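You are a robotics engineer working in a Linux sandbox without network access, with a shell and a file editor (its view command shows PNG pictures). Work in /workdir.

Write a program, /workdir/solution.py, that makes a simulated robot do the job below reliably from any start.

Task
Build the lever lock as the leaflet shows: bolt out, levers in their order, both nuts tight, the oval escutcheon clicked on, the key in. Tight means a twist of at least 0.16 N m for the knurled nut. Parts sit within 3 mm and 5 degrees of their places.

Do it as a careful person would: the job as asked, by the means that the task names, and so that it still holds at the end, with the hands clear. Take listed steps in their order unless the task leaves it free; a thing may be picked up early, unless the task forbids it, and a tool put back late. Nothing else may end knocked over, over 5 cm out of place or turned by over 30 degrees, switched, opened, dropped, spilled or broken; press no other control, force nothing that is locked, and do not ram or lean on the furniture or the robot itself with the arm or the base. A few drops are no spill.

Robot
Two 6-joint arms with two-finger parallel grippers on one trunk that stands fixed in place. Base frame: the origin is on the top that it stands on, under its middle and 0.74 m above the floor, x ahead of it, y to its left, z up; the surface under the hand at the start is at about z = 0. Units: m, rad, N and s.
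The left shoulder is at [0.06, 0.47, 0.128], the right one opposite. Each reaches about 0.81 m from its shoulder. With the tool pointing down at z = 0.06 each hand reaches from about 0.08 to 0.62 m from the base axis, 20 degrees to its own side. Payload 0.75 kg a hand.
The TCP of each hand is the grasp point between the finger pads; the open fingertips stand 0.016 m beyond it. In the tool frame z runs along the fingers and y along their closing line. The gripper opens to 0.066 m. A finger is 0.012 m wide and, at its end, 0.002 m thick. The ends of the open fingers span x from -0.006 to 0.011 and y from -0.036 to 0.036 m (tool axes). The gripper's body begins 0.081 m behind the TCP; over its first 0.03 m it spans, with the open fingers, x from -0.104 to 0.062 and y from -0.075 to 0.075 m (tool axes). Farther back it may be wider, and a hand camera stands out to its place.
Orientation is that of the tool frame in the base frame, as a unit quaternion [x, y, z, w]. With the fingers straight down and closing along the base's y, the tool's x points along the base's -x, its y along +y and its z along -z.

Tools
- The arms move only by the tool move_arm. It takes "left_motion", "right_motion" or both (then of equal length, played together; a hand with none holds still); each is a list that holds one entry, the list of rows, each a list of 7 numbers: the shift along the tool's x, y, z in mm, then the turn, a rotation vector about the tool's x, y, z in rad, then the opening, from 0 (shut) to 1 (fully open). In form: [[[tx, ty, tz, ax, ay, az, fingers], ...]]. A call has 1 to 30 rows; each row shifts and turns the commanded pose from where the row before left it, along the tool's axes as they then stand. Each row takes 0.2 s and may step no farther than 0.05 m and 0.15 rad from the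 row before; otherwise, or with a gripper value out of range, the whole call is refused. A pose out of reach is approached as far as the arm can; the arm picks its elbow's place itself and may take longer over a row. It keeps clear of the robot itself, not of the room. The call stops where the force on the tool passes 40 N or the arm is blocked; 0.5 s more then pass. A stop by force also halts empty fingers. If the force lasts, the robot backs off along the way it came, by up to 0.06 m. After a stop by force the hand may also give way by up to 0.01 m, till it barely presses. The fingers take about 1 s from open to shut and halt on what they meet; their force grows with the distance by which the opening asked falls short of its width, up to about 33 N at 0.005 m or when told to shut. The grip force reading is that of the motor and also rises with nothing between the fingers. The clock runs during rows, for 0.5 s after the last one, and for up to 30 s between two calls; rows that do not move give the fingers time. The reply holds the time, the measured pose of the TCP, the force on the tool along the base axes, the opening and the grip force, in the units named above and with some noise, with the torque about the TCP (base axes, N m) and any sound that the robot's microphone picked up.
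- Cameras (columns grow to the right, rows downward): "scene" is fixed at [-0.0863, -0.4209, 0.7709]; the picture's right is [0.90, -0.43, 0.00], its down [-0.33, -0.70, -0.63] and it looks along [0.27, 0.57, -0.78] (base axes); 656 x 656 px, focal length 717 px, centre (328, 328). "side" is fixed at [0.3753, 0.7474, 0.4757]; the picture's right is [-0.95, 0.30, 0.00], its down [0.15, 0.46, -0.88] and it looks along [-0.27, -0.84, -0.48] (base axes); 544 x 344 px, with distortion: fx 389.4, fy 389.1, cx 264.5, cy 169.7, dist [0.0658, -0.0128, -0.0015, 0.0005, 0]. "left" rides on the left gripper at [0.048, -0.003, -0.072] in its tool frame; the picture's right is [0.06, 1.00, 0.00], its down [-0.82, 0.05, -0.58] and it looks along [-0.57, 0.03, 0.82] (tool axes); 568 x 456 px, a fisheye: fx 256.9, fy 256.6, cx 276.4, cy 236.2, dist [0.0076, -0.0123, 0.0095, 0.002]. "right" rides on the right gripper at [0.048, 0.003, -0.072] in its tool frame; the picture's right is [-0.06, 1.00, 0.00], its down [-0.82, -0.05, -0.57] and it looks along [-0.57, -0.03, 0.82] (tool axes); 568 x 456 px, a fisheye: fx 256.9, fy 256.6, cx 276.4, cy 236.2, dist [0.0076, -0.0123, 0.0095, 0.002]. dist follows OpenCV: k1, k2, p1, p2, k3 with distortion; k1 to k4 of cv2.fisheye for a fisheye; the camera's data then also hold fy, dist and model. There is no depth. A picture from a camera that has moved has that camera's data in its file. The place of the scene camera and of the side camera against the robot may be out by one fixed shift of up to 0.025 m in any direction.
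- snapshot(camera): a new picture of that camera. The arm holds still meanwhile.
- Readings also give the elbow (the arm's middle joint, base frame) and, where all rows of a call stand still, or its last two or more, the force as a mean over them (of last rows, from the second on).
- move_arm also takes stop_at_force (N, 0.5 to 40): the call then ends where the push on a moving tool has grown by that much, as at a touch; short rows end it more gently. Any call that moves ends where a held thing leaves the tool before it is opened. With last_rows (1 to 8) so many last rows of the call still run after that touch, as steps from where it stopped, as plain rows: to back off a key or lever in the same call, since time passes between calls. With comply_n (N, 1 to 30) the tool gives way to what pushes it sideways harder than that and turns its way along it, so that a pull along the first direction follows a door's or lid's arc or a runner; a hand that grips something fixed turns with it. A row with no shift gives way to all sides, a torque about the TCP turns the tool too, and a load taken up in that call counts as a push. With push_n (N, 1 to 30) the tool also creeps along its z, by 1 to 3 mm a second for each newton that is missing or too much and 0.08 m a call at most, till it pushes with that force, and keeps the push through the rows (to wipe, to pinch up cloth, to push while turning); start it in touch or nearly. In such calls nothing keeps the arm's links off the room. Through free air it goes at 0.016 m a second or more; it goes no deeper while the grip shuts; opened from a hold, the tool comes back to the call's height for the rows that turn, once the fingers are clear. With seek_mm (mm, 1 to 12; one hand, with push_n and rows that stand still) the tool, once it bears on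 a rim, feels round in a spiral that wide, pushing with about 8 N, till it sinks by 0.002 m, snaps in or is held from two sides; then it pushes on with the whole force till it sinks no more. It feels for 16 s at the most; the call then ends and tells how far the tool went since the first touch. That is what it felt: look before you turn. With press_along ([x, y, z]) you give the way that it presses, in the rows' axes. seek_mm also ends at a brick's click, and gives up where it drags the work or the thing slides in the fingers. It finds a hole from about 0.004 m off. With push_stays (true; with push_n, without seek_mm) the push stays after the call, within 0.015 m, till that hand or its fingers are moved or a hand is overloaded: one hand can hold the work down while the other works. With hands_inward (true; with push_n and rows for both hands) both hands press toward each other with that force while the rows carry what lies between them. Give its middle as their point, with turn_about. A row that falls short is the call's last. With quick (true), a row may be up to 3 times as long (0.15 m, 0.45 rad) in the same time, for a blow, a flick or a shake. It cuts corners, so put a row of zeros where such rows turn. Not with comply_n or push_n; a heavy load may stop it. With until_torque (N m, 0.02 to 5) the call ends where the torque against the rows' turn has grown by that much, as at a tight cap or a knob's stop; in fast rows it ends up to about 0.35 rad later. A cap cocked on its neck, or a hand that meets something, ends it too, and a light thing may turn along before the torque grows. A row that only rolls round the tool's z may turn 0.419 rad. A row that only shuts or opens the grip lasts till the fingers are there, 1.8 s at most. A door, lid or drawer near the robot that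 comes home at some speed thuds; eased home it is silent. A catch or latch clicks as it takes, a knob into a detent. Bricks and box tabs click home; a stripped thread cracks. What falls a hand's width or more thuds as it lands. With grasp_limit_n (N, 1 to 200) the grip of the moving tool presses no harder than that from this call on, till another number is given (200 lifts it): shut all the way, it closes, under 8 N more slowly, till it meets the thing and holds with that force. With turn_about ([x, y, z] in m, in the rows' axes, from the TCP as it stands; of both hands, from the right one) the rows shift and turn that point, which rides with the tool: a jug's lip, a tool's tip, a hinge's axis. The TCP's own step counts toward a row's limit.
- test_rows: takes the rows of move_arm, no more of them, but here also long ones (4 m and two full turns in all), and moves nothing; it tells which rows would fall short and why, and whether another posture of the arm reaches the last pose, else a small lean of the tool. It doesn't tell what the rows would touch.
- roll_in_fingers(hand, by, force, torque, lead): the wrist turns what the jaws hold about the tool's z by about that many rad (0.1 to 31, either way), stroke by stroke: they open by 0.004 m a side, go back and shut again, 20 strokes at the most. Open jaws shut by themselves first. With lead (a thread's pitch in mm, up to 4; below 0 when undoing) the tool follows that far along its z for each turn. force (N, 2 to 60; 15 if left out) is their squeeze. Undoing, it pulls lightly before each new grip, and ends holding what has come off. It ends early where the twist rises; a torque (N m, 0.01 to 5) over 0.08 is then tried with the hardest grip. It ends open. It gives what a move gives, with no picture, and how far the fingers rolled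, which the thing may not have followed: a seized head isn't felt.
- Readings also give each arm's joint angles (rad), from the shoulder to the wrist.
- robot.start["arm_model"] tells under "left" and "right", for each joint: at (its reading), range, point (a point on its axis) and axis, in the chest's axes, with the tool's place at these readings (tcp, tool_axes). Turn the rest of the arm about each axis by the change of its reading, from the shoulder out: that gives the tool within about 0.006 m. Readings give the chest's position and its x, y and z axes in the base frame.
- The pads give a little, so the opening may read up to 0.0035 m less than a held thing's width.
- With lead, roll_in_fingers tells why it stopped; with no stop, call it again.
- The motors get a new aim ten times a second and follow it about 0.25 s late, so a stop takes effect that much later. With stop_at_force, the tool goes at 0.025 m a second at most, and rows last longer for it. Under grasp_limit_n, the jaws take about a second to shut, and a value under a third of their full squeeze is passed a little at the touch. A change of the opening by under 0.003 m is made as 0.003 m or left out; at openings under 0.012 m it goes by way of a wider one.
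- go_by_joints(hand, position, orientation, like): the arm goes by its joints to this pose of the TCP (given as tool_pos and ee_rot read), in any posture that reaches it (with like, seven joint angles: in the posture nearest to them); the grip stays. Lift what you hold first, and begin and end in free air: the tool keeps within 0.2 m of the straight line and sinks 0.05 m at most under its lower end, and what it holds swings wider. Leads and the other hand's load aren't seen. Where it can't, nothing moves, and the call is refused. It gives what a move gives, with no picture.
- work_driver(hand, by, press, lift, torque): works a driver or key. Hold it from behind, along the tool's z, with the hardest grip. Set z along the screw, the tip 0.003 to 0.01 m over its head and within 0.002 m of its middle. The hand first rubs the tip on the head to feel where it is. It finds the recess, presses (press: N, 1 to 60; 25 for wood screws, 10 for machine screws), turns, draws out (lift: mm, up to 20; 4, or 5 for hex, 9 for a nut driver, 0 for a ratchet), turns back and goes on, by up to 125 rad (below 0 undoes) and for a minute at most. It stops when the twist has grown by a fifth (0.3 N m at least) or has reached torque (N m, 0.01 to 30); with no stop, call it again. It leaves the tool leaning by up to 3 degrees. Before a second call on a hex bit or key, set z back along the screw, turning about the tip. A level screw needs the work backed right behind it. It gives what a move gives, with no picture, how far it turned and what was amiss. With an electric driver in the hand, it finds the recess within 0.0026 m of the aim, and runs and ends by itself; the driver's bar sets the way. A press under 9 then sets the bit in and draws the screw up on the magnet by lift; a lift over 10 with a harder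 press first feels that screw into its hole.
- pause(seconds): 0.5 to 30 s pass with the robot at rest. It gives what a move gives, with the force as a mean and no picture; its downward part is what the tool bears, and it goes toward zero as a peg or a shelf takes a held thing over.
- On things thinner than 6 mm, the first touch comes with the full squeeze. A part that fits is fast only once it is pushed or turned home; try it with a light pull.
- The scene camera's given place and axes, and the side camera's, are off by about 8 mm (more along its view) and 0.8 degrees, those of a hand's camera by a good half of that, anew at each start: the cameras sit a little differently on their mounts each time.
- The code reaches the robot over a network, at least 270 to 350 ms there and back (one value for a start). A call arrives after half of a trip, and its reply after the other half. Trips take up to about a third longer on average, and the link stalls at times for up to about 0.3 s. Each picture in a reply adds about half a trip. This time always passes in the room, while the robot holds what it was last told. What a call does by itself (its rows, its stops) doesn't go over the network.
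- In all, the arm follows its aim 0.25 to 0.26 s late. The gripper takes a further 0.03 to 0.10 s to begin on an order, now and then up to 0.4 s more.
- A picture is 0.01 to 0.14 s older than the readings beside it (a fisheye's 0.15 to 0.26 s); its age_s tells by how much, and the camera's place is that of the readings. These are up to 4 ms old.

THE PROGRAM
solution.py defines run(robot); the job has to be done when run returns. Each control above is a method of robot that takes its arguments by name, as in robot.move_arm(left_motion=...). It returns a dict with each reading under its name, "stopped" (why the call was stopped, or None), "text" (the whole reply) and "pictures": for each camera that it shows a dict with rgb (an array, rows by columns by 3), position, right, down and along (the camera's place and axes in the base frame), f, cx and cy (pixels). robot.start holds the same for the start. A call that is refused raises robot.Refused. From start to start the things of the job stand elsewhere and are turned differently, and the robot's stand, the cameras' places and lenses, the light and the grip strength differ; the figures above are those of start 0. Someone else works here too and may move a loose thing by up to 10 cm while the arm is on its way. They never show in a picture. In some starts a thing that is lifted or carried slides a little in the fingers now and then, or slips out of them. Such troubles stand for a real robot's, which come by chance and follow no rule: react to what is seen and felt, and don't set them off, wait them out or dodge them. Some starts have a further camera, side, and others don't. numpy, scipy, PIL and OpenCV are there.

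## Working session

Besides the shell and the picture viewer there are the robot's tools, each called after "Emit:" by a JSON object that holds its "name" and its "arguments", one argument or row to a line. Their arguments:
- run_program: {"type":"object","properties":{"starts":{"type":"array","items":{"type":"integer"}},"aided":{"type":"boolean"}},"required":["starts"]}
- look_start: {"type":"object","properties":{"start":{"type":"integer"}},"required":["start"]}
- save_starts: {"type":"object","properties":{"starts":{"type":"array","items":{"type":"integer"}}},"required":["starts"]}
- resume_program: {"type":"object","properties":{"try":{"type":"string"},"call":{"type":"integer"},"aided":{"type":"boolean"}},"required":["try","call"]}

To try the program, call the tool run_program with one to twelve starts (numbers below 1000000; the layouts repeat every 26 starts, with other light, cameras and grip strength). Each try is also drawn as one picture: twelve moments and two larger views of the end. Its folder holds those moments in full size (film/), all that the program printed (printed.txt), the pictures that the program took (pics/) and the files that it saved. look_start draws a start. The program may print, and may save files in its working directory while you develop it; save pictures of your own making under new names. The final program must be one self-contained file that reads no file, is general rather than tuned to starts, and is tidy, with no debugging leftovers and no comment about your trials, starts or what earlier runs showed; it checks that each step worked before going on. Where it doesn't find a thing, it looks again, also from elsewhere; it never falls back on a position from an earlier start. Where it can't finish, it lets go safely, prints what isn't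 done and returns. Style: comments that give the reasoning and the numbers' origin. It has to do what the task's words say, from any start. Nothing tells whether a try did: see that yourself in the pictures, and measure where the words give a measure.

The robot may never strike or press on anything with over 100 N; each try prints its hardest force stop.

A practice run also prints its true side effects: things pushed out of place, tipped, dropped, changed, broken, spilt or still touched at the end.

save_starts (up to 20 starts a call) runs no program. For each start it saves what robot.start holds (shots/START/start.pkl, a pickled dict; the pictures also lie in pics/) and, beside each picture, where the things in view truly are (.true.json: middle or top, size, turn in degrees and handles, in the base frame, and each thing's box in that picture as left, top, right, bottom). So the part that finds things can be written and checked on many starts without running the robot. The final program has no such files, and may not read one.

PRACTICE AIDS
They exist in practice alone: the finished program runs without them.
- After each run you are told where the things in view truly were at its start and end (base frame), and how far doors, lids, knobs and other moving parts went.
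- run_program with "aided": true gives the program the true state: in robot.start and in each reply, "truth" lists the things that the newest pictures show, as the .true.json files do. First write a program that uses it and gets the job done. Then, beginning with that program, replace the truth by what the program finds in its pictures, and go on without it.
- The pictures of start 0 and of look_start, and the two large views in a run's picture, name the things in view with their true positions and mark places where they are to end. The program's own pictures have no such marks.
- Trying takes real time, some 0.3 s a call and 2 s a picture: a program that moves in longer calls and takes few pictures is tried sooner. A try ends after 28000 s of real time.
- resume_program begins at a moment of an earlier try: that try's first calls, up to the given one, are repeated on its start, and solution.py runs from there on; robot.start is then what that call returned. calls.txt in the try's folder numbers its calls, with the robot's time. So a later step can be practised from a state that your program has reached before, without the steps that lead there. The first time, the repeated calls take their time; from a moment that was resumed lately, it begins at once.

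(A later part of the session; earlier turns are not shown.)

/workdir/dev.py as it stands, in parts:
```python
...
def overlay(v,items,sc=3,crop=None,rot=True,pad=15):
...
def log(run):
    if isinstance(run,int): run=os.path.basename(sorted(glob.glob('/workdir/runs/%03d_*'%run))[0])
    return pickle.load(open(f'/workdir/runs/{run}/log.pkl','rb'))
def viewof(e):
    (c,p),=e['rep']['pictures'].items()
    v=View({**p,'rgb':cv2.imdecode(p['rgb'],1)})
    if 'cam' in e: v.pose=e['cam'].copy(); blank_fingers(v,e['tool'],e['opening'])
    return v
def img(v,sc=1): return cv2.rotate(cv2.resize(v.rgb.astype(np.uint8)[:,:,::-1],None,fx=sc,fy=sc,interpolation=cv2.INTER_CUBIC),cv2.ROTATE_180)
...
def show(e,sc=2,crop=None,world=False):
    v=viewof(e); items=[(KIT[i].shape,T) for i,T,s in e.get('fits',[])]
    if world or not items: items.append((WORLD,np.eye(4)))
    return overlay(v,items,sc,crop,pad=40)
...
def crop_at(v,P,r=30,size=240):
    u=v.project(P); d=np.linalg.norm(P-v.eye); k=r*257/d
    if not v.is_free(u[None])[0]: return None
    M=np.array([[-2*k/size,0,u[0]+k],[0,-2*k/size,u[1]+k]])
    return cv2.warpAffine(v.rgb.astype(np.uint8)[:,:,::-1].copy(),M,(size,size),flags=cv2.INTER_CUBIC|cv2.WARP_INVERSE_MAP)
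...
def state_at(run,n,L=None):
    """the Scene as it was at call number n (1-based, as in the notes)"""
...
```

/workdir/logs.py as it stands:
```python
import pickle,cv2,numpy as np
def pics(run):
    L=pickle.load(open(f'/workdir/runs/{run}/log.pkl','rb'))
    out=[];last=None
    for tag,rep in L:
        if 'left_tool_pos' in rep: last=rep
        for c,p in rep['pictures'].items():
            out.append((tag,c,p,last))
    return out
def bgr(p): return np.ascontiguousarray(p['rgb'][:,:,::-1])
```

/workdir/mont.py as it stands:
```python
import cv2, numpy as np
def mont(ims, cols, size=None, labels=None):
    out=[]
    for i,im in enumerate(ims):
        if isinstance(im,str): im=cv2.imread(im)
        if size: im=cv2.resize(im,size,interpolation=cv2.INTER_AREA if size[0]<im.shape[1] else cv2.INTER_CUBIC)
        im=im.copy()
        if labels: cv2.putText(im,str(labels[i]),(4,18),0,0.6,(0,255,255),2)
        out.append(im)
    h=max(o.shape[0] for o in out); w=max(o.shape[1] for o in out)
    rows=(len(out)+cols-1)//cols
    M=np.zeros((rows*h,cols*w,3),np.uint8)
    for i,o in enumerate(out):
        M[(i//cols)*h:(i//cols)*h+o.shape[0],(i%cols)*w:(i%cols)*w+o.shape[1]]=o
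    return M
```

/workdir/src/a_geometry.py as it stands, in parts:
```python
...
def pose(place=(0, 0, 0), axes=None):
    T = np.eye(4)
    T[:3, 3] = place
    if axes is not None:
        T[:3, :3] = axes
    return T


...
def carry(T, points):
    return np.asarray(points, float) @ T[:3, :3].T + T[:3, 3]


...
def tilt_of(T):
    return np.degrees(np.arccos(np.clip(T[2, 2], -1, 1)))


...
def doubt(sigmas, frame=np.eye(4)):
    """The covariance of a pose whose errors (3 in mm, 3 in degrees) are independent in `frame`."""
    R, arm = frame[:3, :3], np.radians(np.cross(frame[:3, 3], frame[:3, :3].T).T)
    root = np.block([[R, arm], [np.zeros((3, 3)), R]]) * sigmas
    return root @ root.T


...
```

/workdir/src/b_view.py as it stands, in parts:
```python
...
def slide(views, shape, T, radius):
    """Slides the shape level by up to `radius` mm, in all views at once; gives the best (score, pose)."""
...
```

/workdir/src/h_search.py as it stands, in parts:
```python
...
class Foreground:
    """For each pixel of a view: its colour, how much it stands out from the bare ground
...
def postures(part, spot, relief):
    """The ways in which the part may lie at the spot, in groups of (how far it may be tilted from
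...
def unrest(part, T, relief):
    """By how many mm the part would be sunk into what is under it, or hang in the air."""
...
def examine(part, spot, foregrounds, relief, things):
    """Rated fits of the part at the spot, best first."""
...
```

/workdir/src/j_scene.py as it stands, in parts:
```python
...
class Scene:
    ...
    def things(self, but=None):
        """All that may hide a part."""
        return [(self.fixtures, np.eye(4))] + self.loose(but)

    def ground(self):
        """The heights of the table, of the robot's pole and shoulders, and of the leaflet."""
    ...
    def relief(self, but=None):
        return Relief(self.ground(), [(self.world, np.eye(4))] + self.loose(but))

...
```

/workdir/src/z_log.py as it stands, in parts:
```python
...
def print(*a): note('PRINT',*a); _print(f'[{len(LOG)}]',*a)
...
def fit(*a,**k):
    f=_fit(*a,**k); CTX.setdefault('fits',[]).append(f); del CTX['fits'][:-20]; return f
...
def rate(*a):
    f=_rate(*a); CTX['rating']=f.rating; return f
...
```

```bash
cd /workdir && cat > t.py <<'E'
from dev import *
L=log('017_start1'); ims=[]
print([t for t in L[20]['rep']['truth'] if 'comb' in t['name'] or 'bolt' in t['name']])
for n in (21,24,27,30):
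    e=L[n-1]
    if 'cam' not in e: continue
    v=viewof(e); c=crop_at(v,np.array([146,50,-3.]),45,450); ims.append(c if c is not None else img(v))
for n in (49,52,56):
    e=L[n-1]; v=viewof(e); ims.append(cv2.resize(show(e,3,True),(450,450)) if e['fits'] else crop_at(v,np.array([35,-110,3.]),45,450))
ims.append(cv2.resize(img(viewof(L[20])),(560,450)))
cv2.imwrite('v/a.png',mont(ims,4))
E
python t.py
```

```text
[{'name': 'lock bolt', 'centre': [0.356, 0.212, 0.018], 'size': [0.117, 0.026, 0.026], 'yaw': 92.0, 'tilt': 28, 'foot_top_z': [0.0, 0.037]}, {'name': 'spring comb', 'centre': [0.357, 0.13, 0.011], 'size': [0.044, 0.007, 0.019], 'yaw': 152.0, 'tilt': 98, 'foot_top_z': [0.0, 0.021]}]
```

View /workdir/v/a.png

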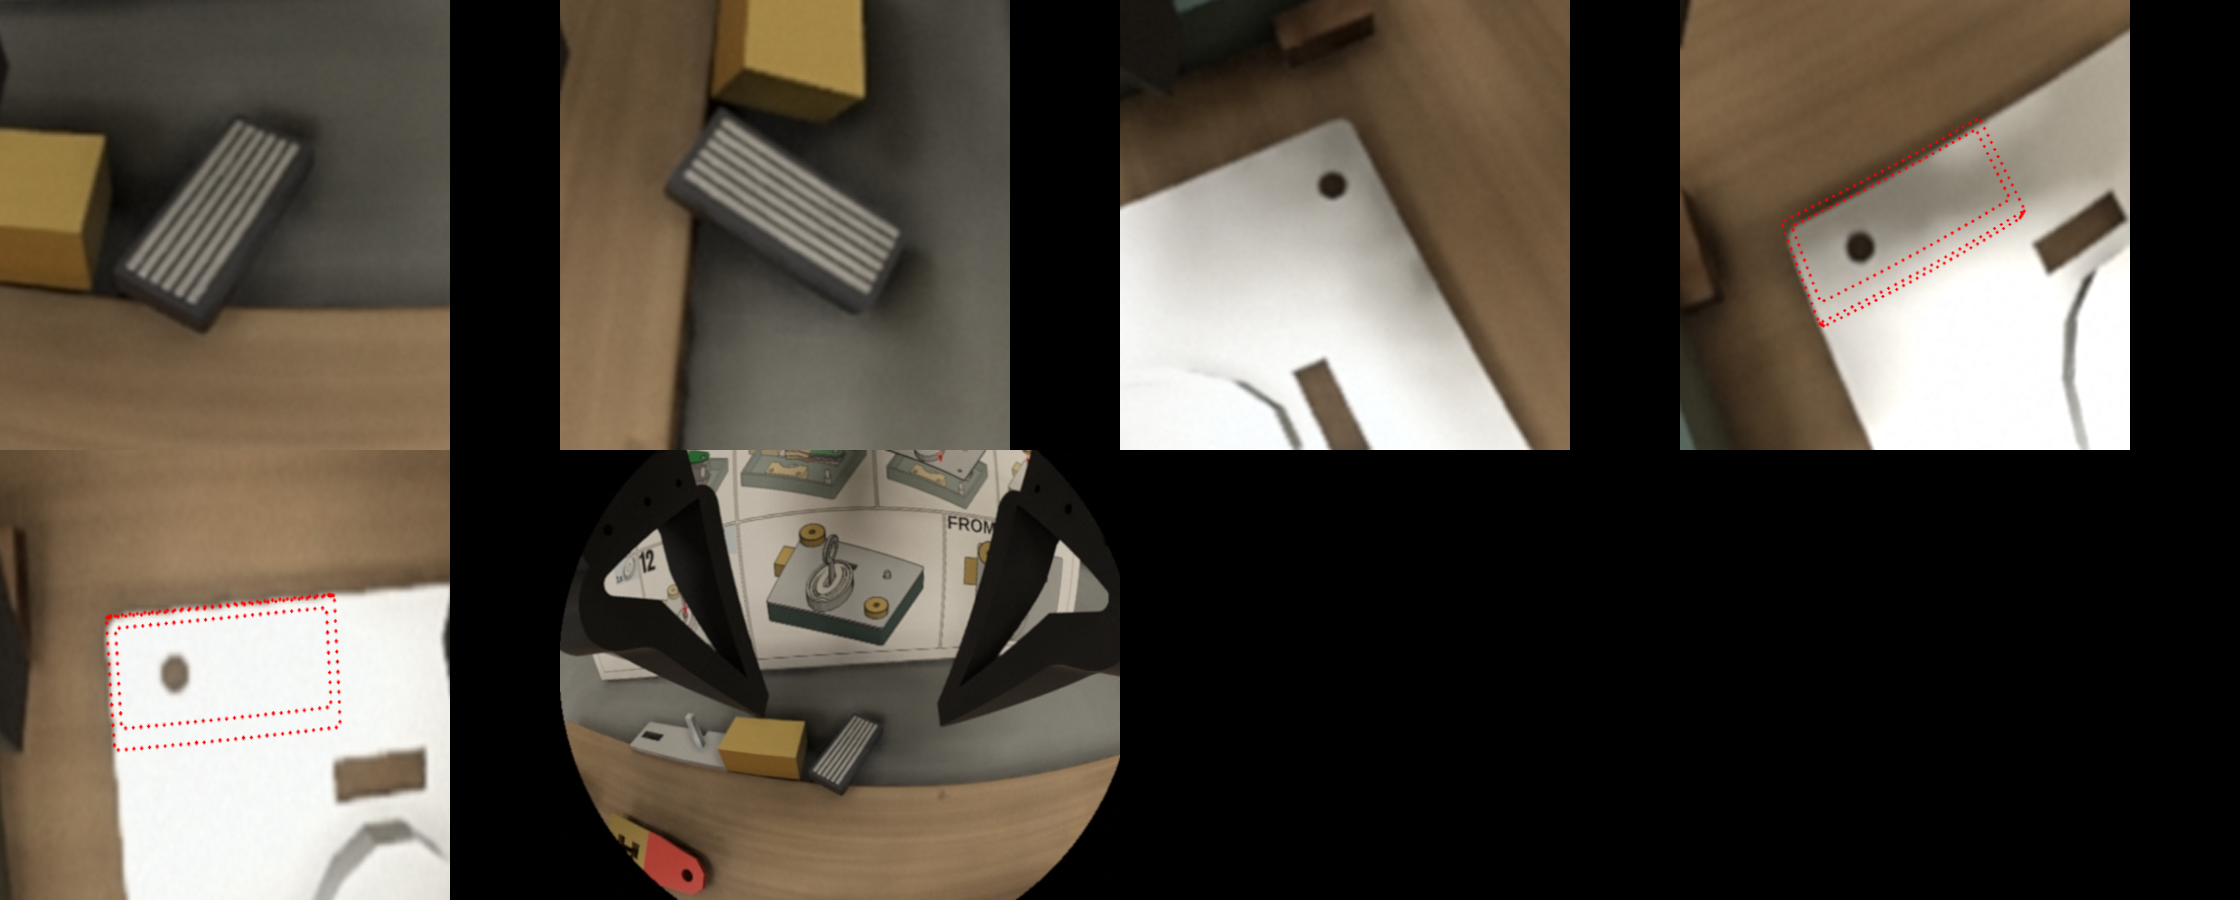

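```bash
cd /workdir && cat > t.py <<'E'
from dev import *
L=log('017_start1'); sc=state_at('017_start1',20,L); p=sc.parts[0]; plain=p.shape
V=[viewof(L[n-1]) for n in (21,24)]; F=[Foreground(v,sc.ground()) for v in V]; R=sc.relief(p); th=sc.things(p)
ims=[]
for shape in (plain,p.close_up):
  p.shape=shape
  for k in (1,2):
    fs=examine(p,np.array([146,50,1.]),F[:k],R,th)
    for f in fs[:3]: print(k,f'{f.rating:.2f} {f.support:.2f} unrest {unrest(p,f.pose,R):.1f}',carry(f.pose,shape.middle),round(tilt_of(f.pose)),f.pose[2,:3])
    ims.append(overlay(V[k-1],[(shape,fs[0].pose)],8,True,pad=8))
cv2.imwrite('v/a.png',mont(ims,2))
E
python t.py
```

```text
1 0.44 0.48 unrest 0.0 [147.21  50.42   3.56] 90 [-1.  0. -0.]
1 0.43 0.49 unrest 0.0 [147.26  51.74  -0.41] 71 [-0.92 -0.24  0.32]
1 0.35 0.41 unrest 0.0 [147.34  52.35   2.74] 90 [-1. -0.  0.]
2 0.43 0.52 unrest 0.0 [146.97  50.45   3.77] 90 [-1.  0. -0.]
2 0.42 0.60 unrest 1.9 [146.17  50.92   1.26] 98 [-0.94  0.32 -0.15]
2 0.40 0.46 unrest 0.2 [146.26  50.1    2.72] 91 [-1.   -0.   -0.01]
1 0.58 0.61 unrest 0.3 [146.98  50.93   2.65] 90 [-1.   -0.01 -0.01]
1 0.53 0.60 unrest 0.4 [147.1   51.81   0.77] 76 [-0.93 -0.26  0.24]
1 0.48 0.80 unrest 0.0 [145.6   48.53   9.4 ] 6 [0.1  0.   0.99]
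2 0.57 0.64 unrest 0.5 [146.28  50.17   2.18] 90 [-1.   -0.01  0.01]
2 0.50 0.59 unrest 0.2 [146.46  51.38  -0.  ] 79 [-0.94 -0.29  0.2 ]
2 0.49 0.65 unrest 0.6 [146.15  50.02   2.07] 90 [-1.    0.01 -0.01]
```

View /workdir/v/a.png

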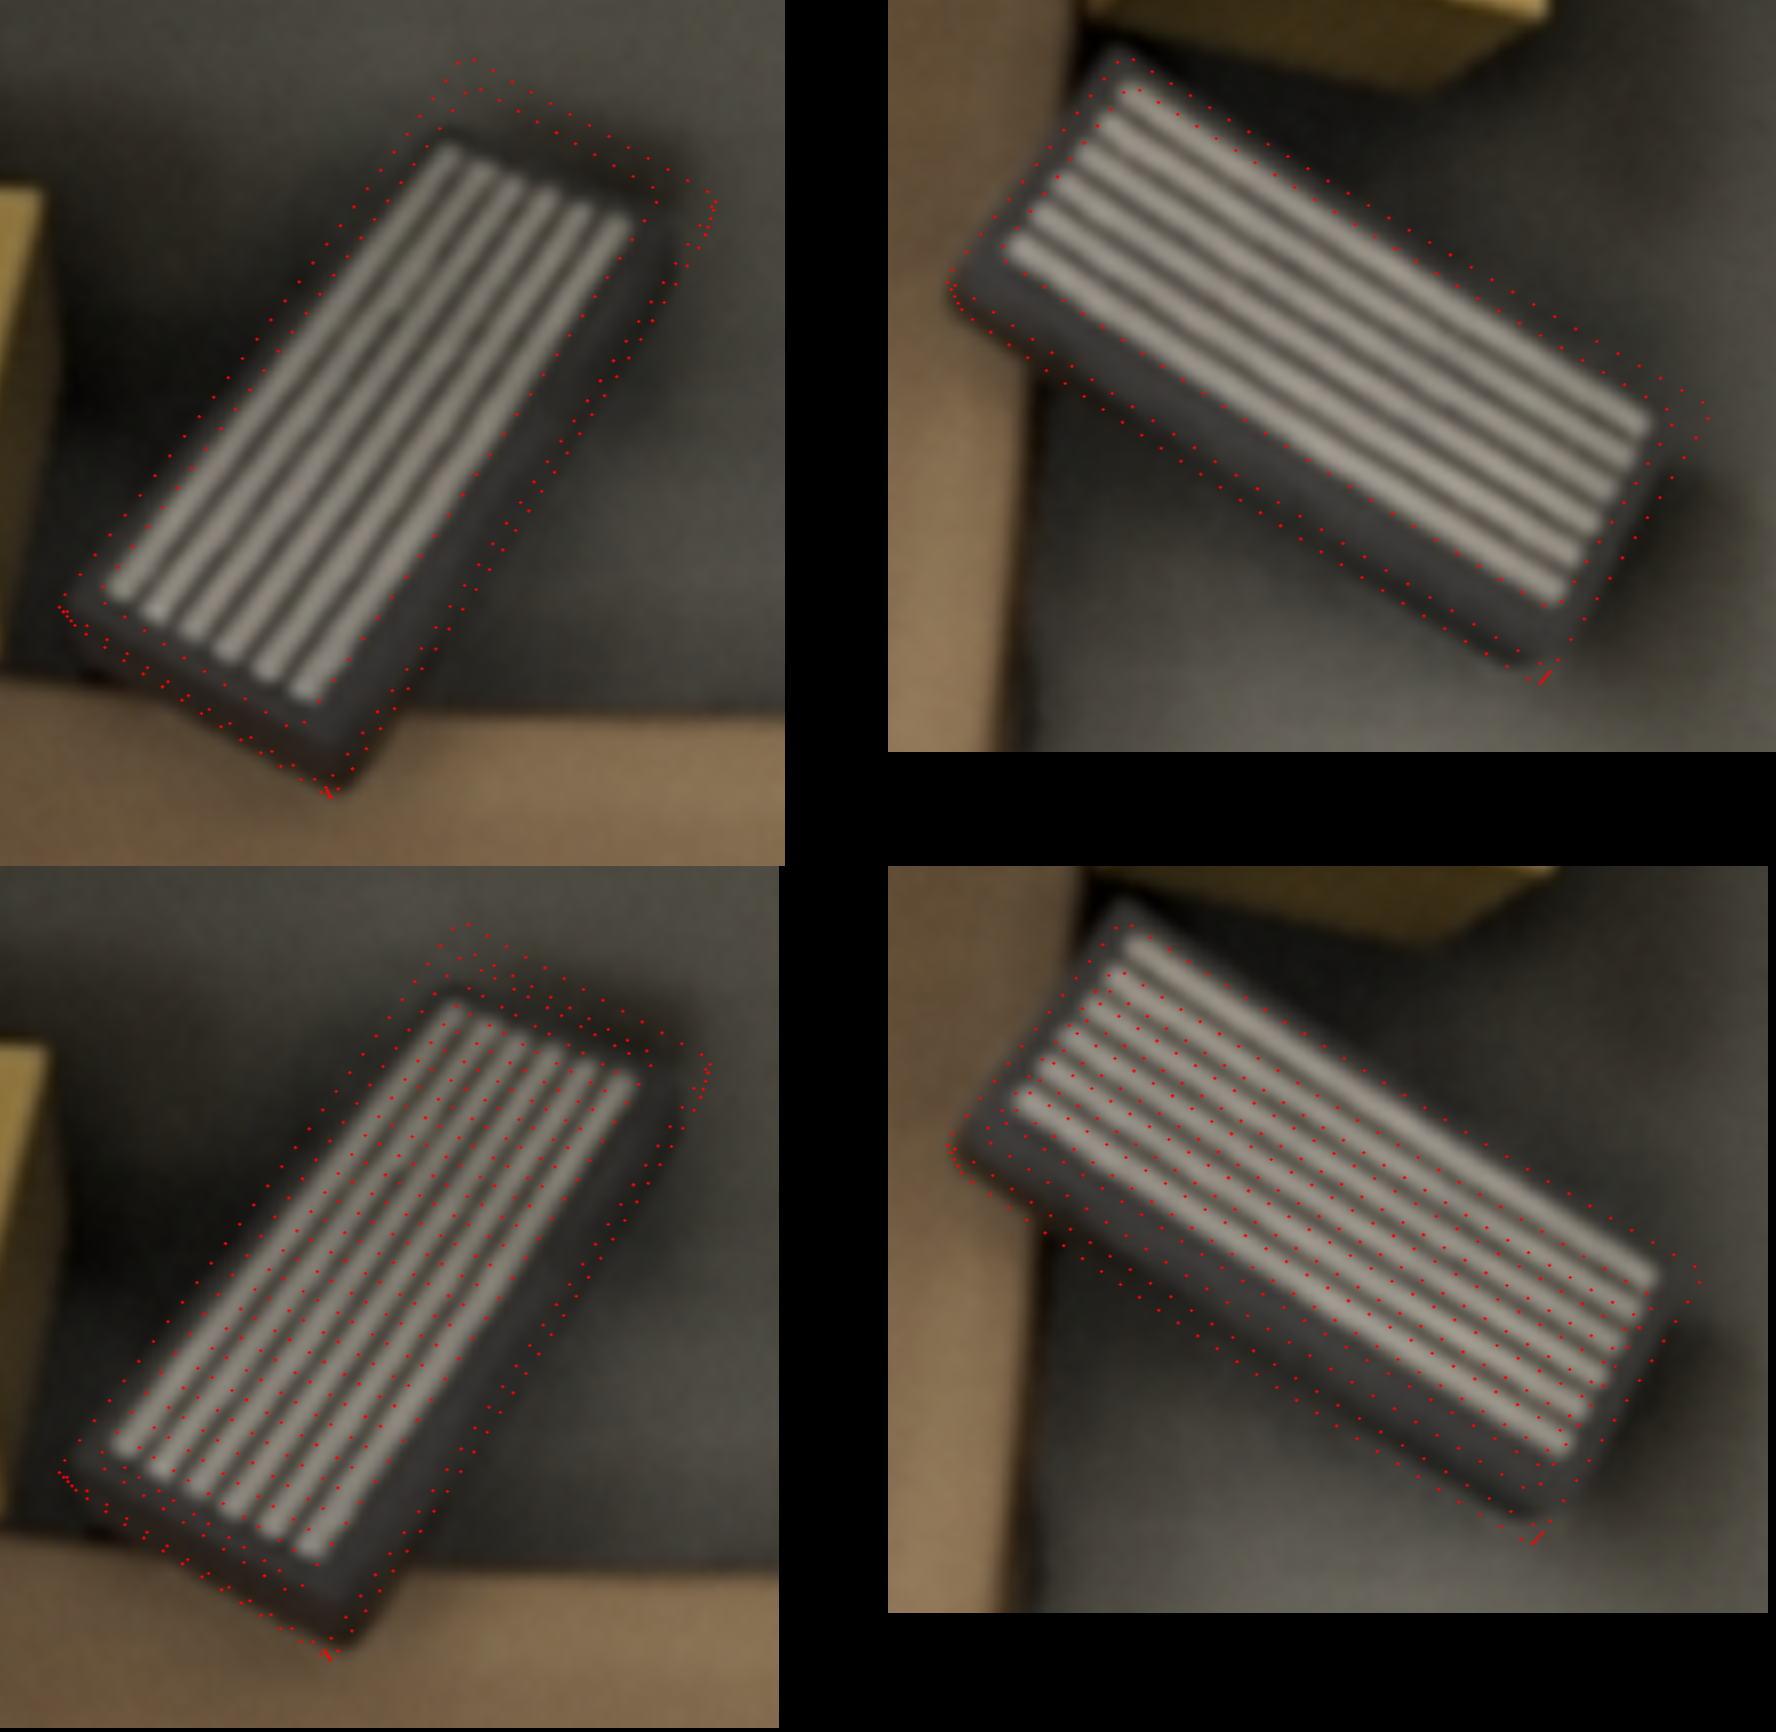

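```bash
cd /workdir && cat > t.py <<'E'
from dev import *
import time
L=log('017_start1'); sc=state_at('017_start1',20,L); p=sc.parts[0]; plain=p.shape
V=[viewof(L[n-1]) for n in (21,24)]; F=[Foreground(v,sc.ground()) for v in V]; R=sc.relief(p); th=sc.things(p)
spot=np.array([146,50,1.]); ims=[]
for shape in (plain,p.close_up):
  p.shape=shape
  for k in (1,2):
    views=[f.view for f in F[:k]]; out=[]; t0=time.time()
    for tilt,poses in postures(p,spot,R):
        sl=[slide(views,shape,T,12) for T in poses]; sl=[(s-0.02*unrest(p,T,R),T) for s,T in sl]; sl.sort(key=lambda x:-x[0])
        for rank,(s,T) in enumerate(sl[:14]):
            f=fit(shape,T,views,doubt((4,4,1+0.3*tilt,tilt,tilt,6),pose(shape.middle,T[:3,:3].T)),(5,4,3,2,1.5),others=th)
            rate(p,f,F[:k],R,th); out.append((f.rating,tilt,rank,s,f))
    out.sort(key=lambda o:-o[0]); print(time.time()-t0)
    for r,tilt,rank,s,f in out[:4]: print(k,f'{r:.2f} {f.support:.2f} group {tilt} rank {rank} slide {s:.2f} unrest {unrest(p,f.pose,R):.1f}',carry(f.pose,shape.middle),round(tilt_of(f.pose)),f.pose[2,:3])
    ims.append(overlay(V[k-1],[(shape,out[0][4].pose)],6,True,pad=8))
cv2.imwrite('v/a.png',mont(ims,4))
E
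python t.py
```

```text
2.354412794113159
1 0.58 0.62 group 6 rank 4 slide 0.69 unrest 0.0 [146.84  50.79   0.23] 97 [-0.96  0.25 -0.13]
1 0.44 0.48 group 1 rank 0 slide 0.70 unrest 0.0 [147.21  50.42   3.56] 90 [-1.  0. -0.]
1 0.43 0.49 group 6 rank 0 slide 0.72 unrest 0.0 [147.26  51.74  -0.41] 71 [-0.92 -0.24  0.32]
1 0.42 0.69 group 6 rank 5 slide 0.67 unrest 5.2 [148.31  51.21  -7.05] 75 [-0.95 -0.16  0.26]
5.554363489151001
2 0.48 0.64 group 6 rank 4 slide 0.70 unrest 1.8 [146.38  50.8    2.  ] 96 [-0.95  0.27 -0.11]
2 0.43 0.52 group 1 rank 0 slide 0.75 unrest 0.0 [146.97  50.45   3.77] 90 [-1.  0. -0.]
2 0.42 0.60 group 6 rank 0 slide 0.75 unrest 1.9 [146.17  50.92   1.26] 98 [-0.94  0.32 -0.15]
2 0.40 0.46 group 1 rank 1 slide 0.73 unrest 0.2 [146.26  50.1    2.72] 91 [-1.   -0.   -0.01]
3.385176420211792
1 0.77 0.81 group 6 rank 6 slide 0.75 unrest 0.0 [146.84  50.83   0.45] 97 [-0.96  0.25 -0.12]
1 0.70 0.73 group 6 rank 7 slide 0.74 unrest 0.0 [146.86  50.96   0.29] 82 [-0.96 -0.26  0.14]
1 0.58 0.61 group 1 rank 0 slide 0.78 unrest 0.3 [146.98  50.93   2.65] 90 [-1.   -0.01 -0.01]
1 0.54 0.60 group 1 rank 1 slide 0.76 unrest 1.0 [148.76  50.24   1.61] 90 [-1.    0.    0.01]
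5.994615793228149
2 0.64 0.81 group 6 rank 8 slide 0.75 unrest 1.8 [146.41  50.77   2.23] 97 [-0.96  0.27 -0.11]
2 0.57 0.64 group 1 rank 1 slide 0.80 unrest 0.5 [146.28  50.17   2.18] 90 [-1.   -0.01  0.01]
2 0.54 0.73 group 6 rank 9 slide 0.74 unrest 2.6 [146.29  50.73   2.78] 81 [-0.95 -0.28  0.15]
2 0.50 0.59 group 6 rank 2 slide 0.81 unrest 0.2 [146.46  51.38  -0.  ] 79 [-0.94 -0.29  0.2 ]
```

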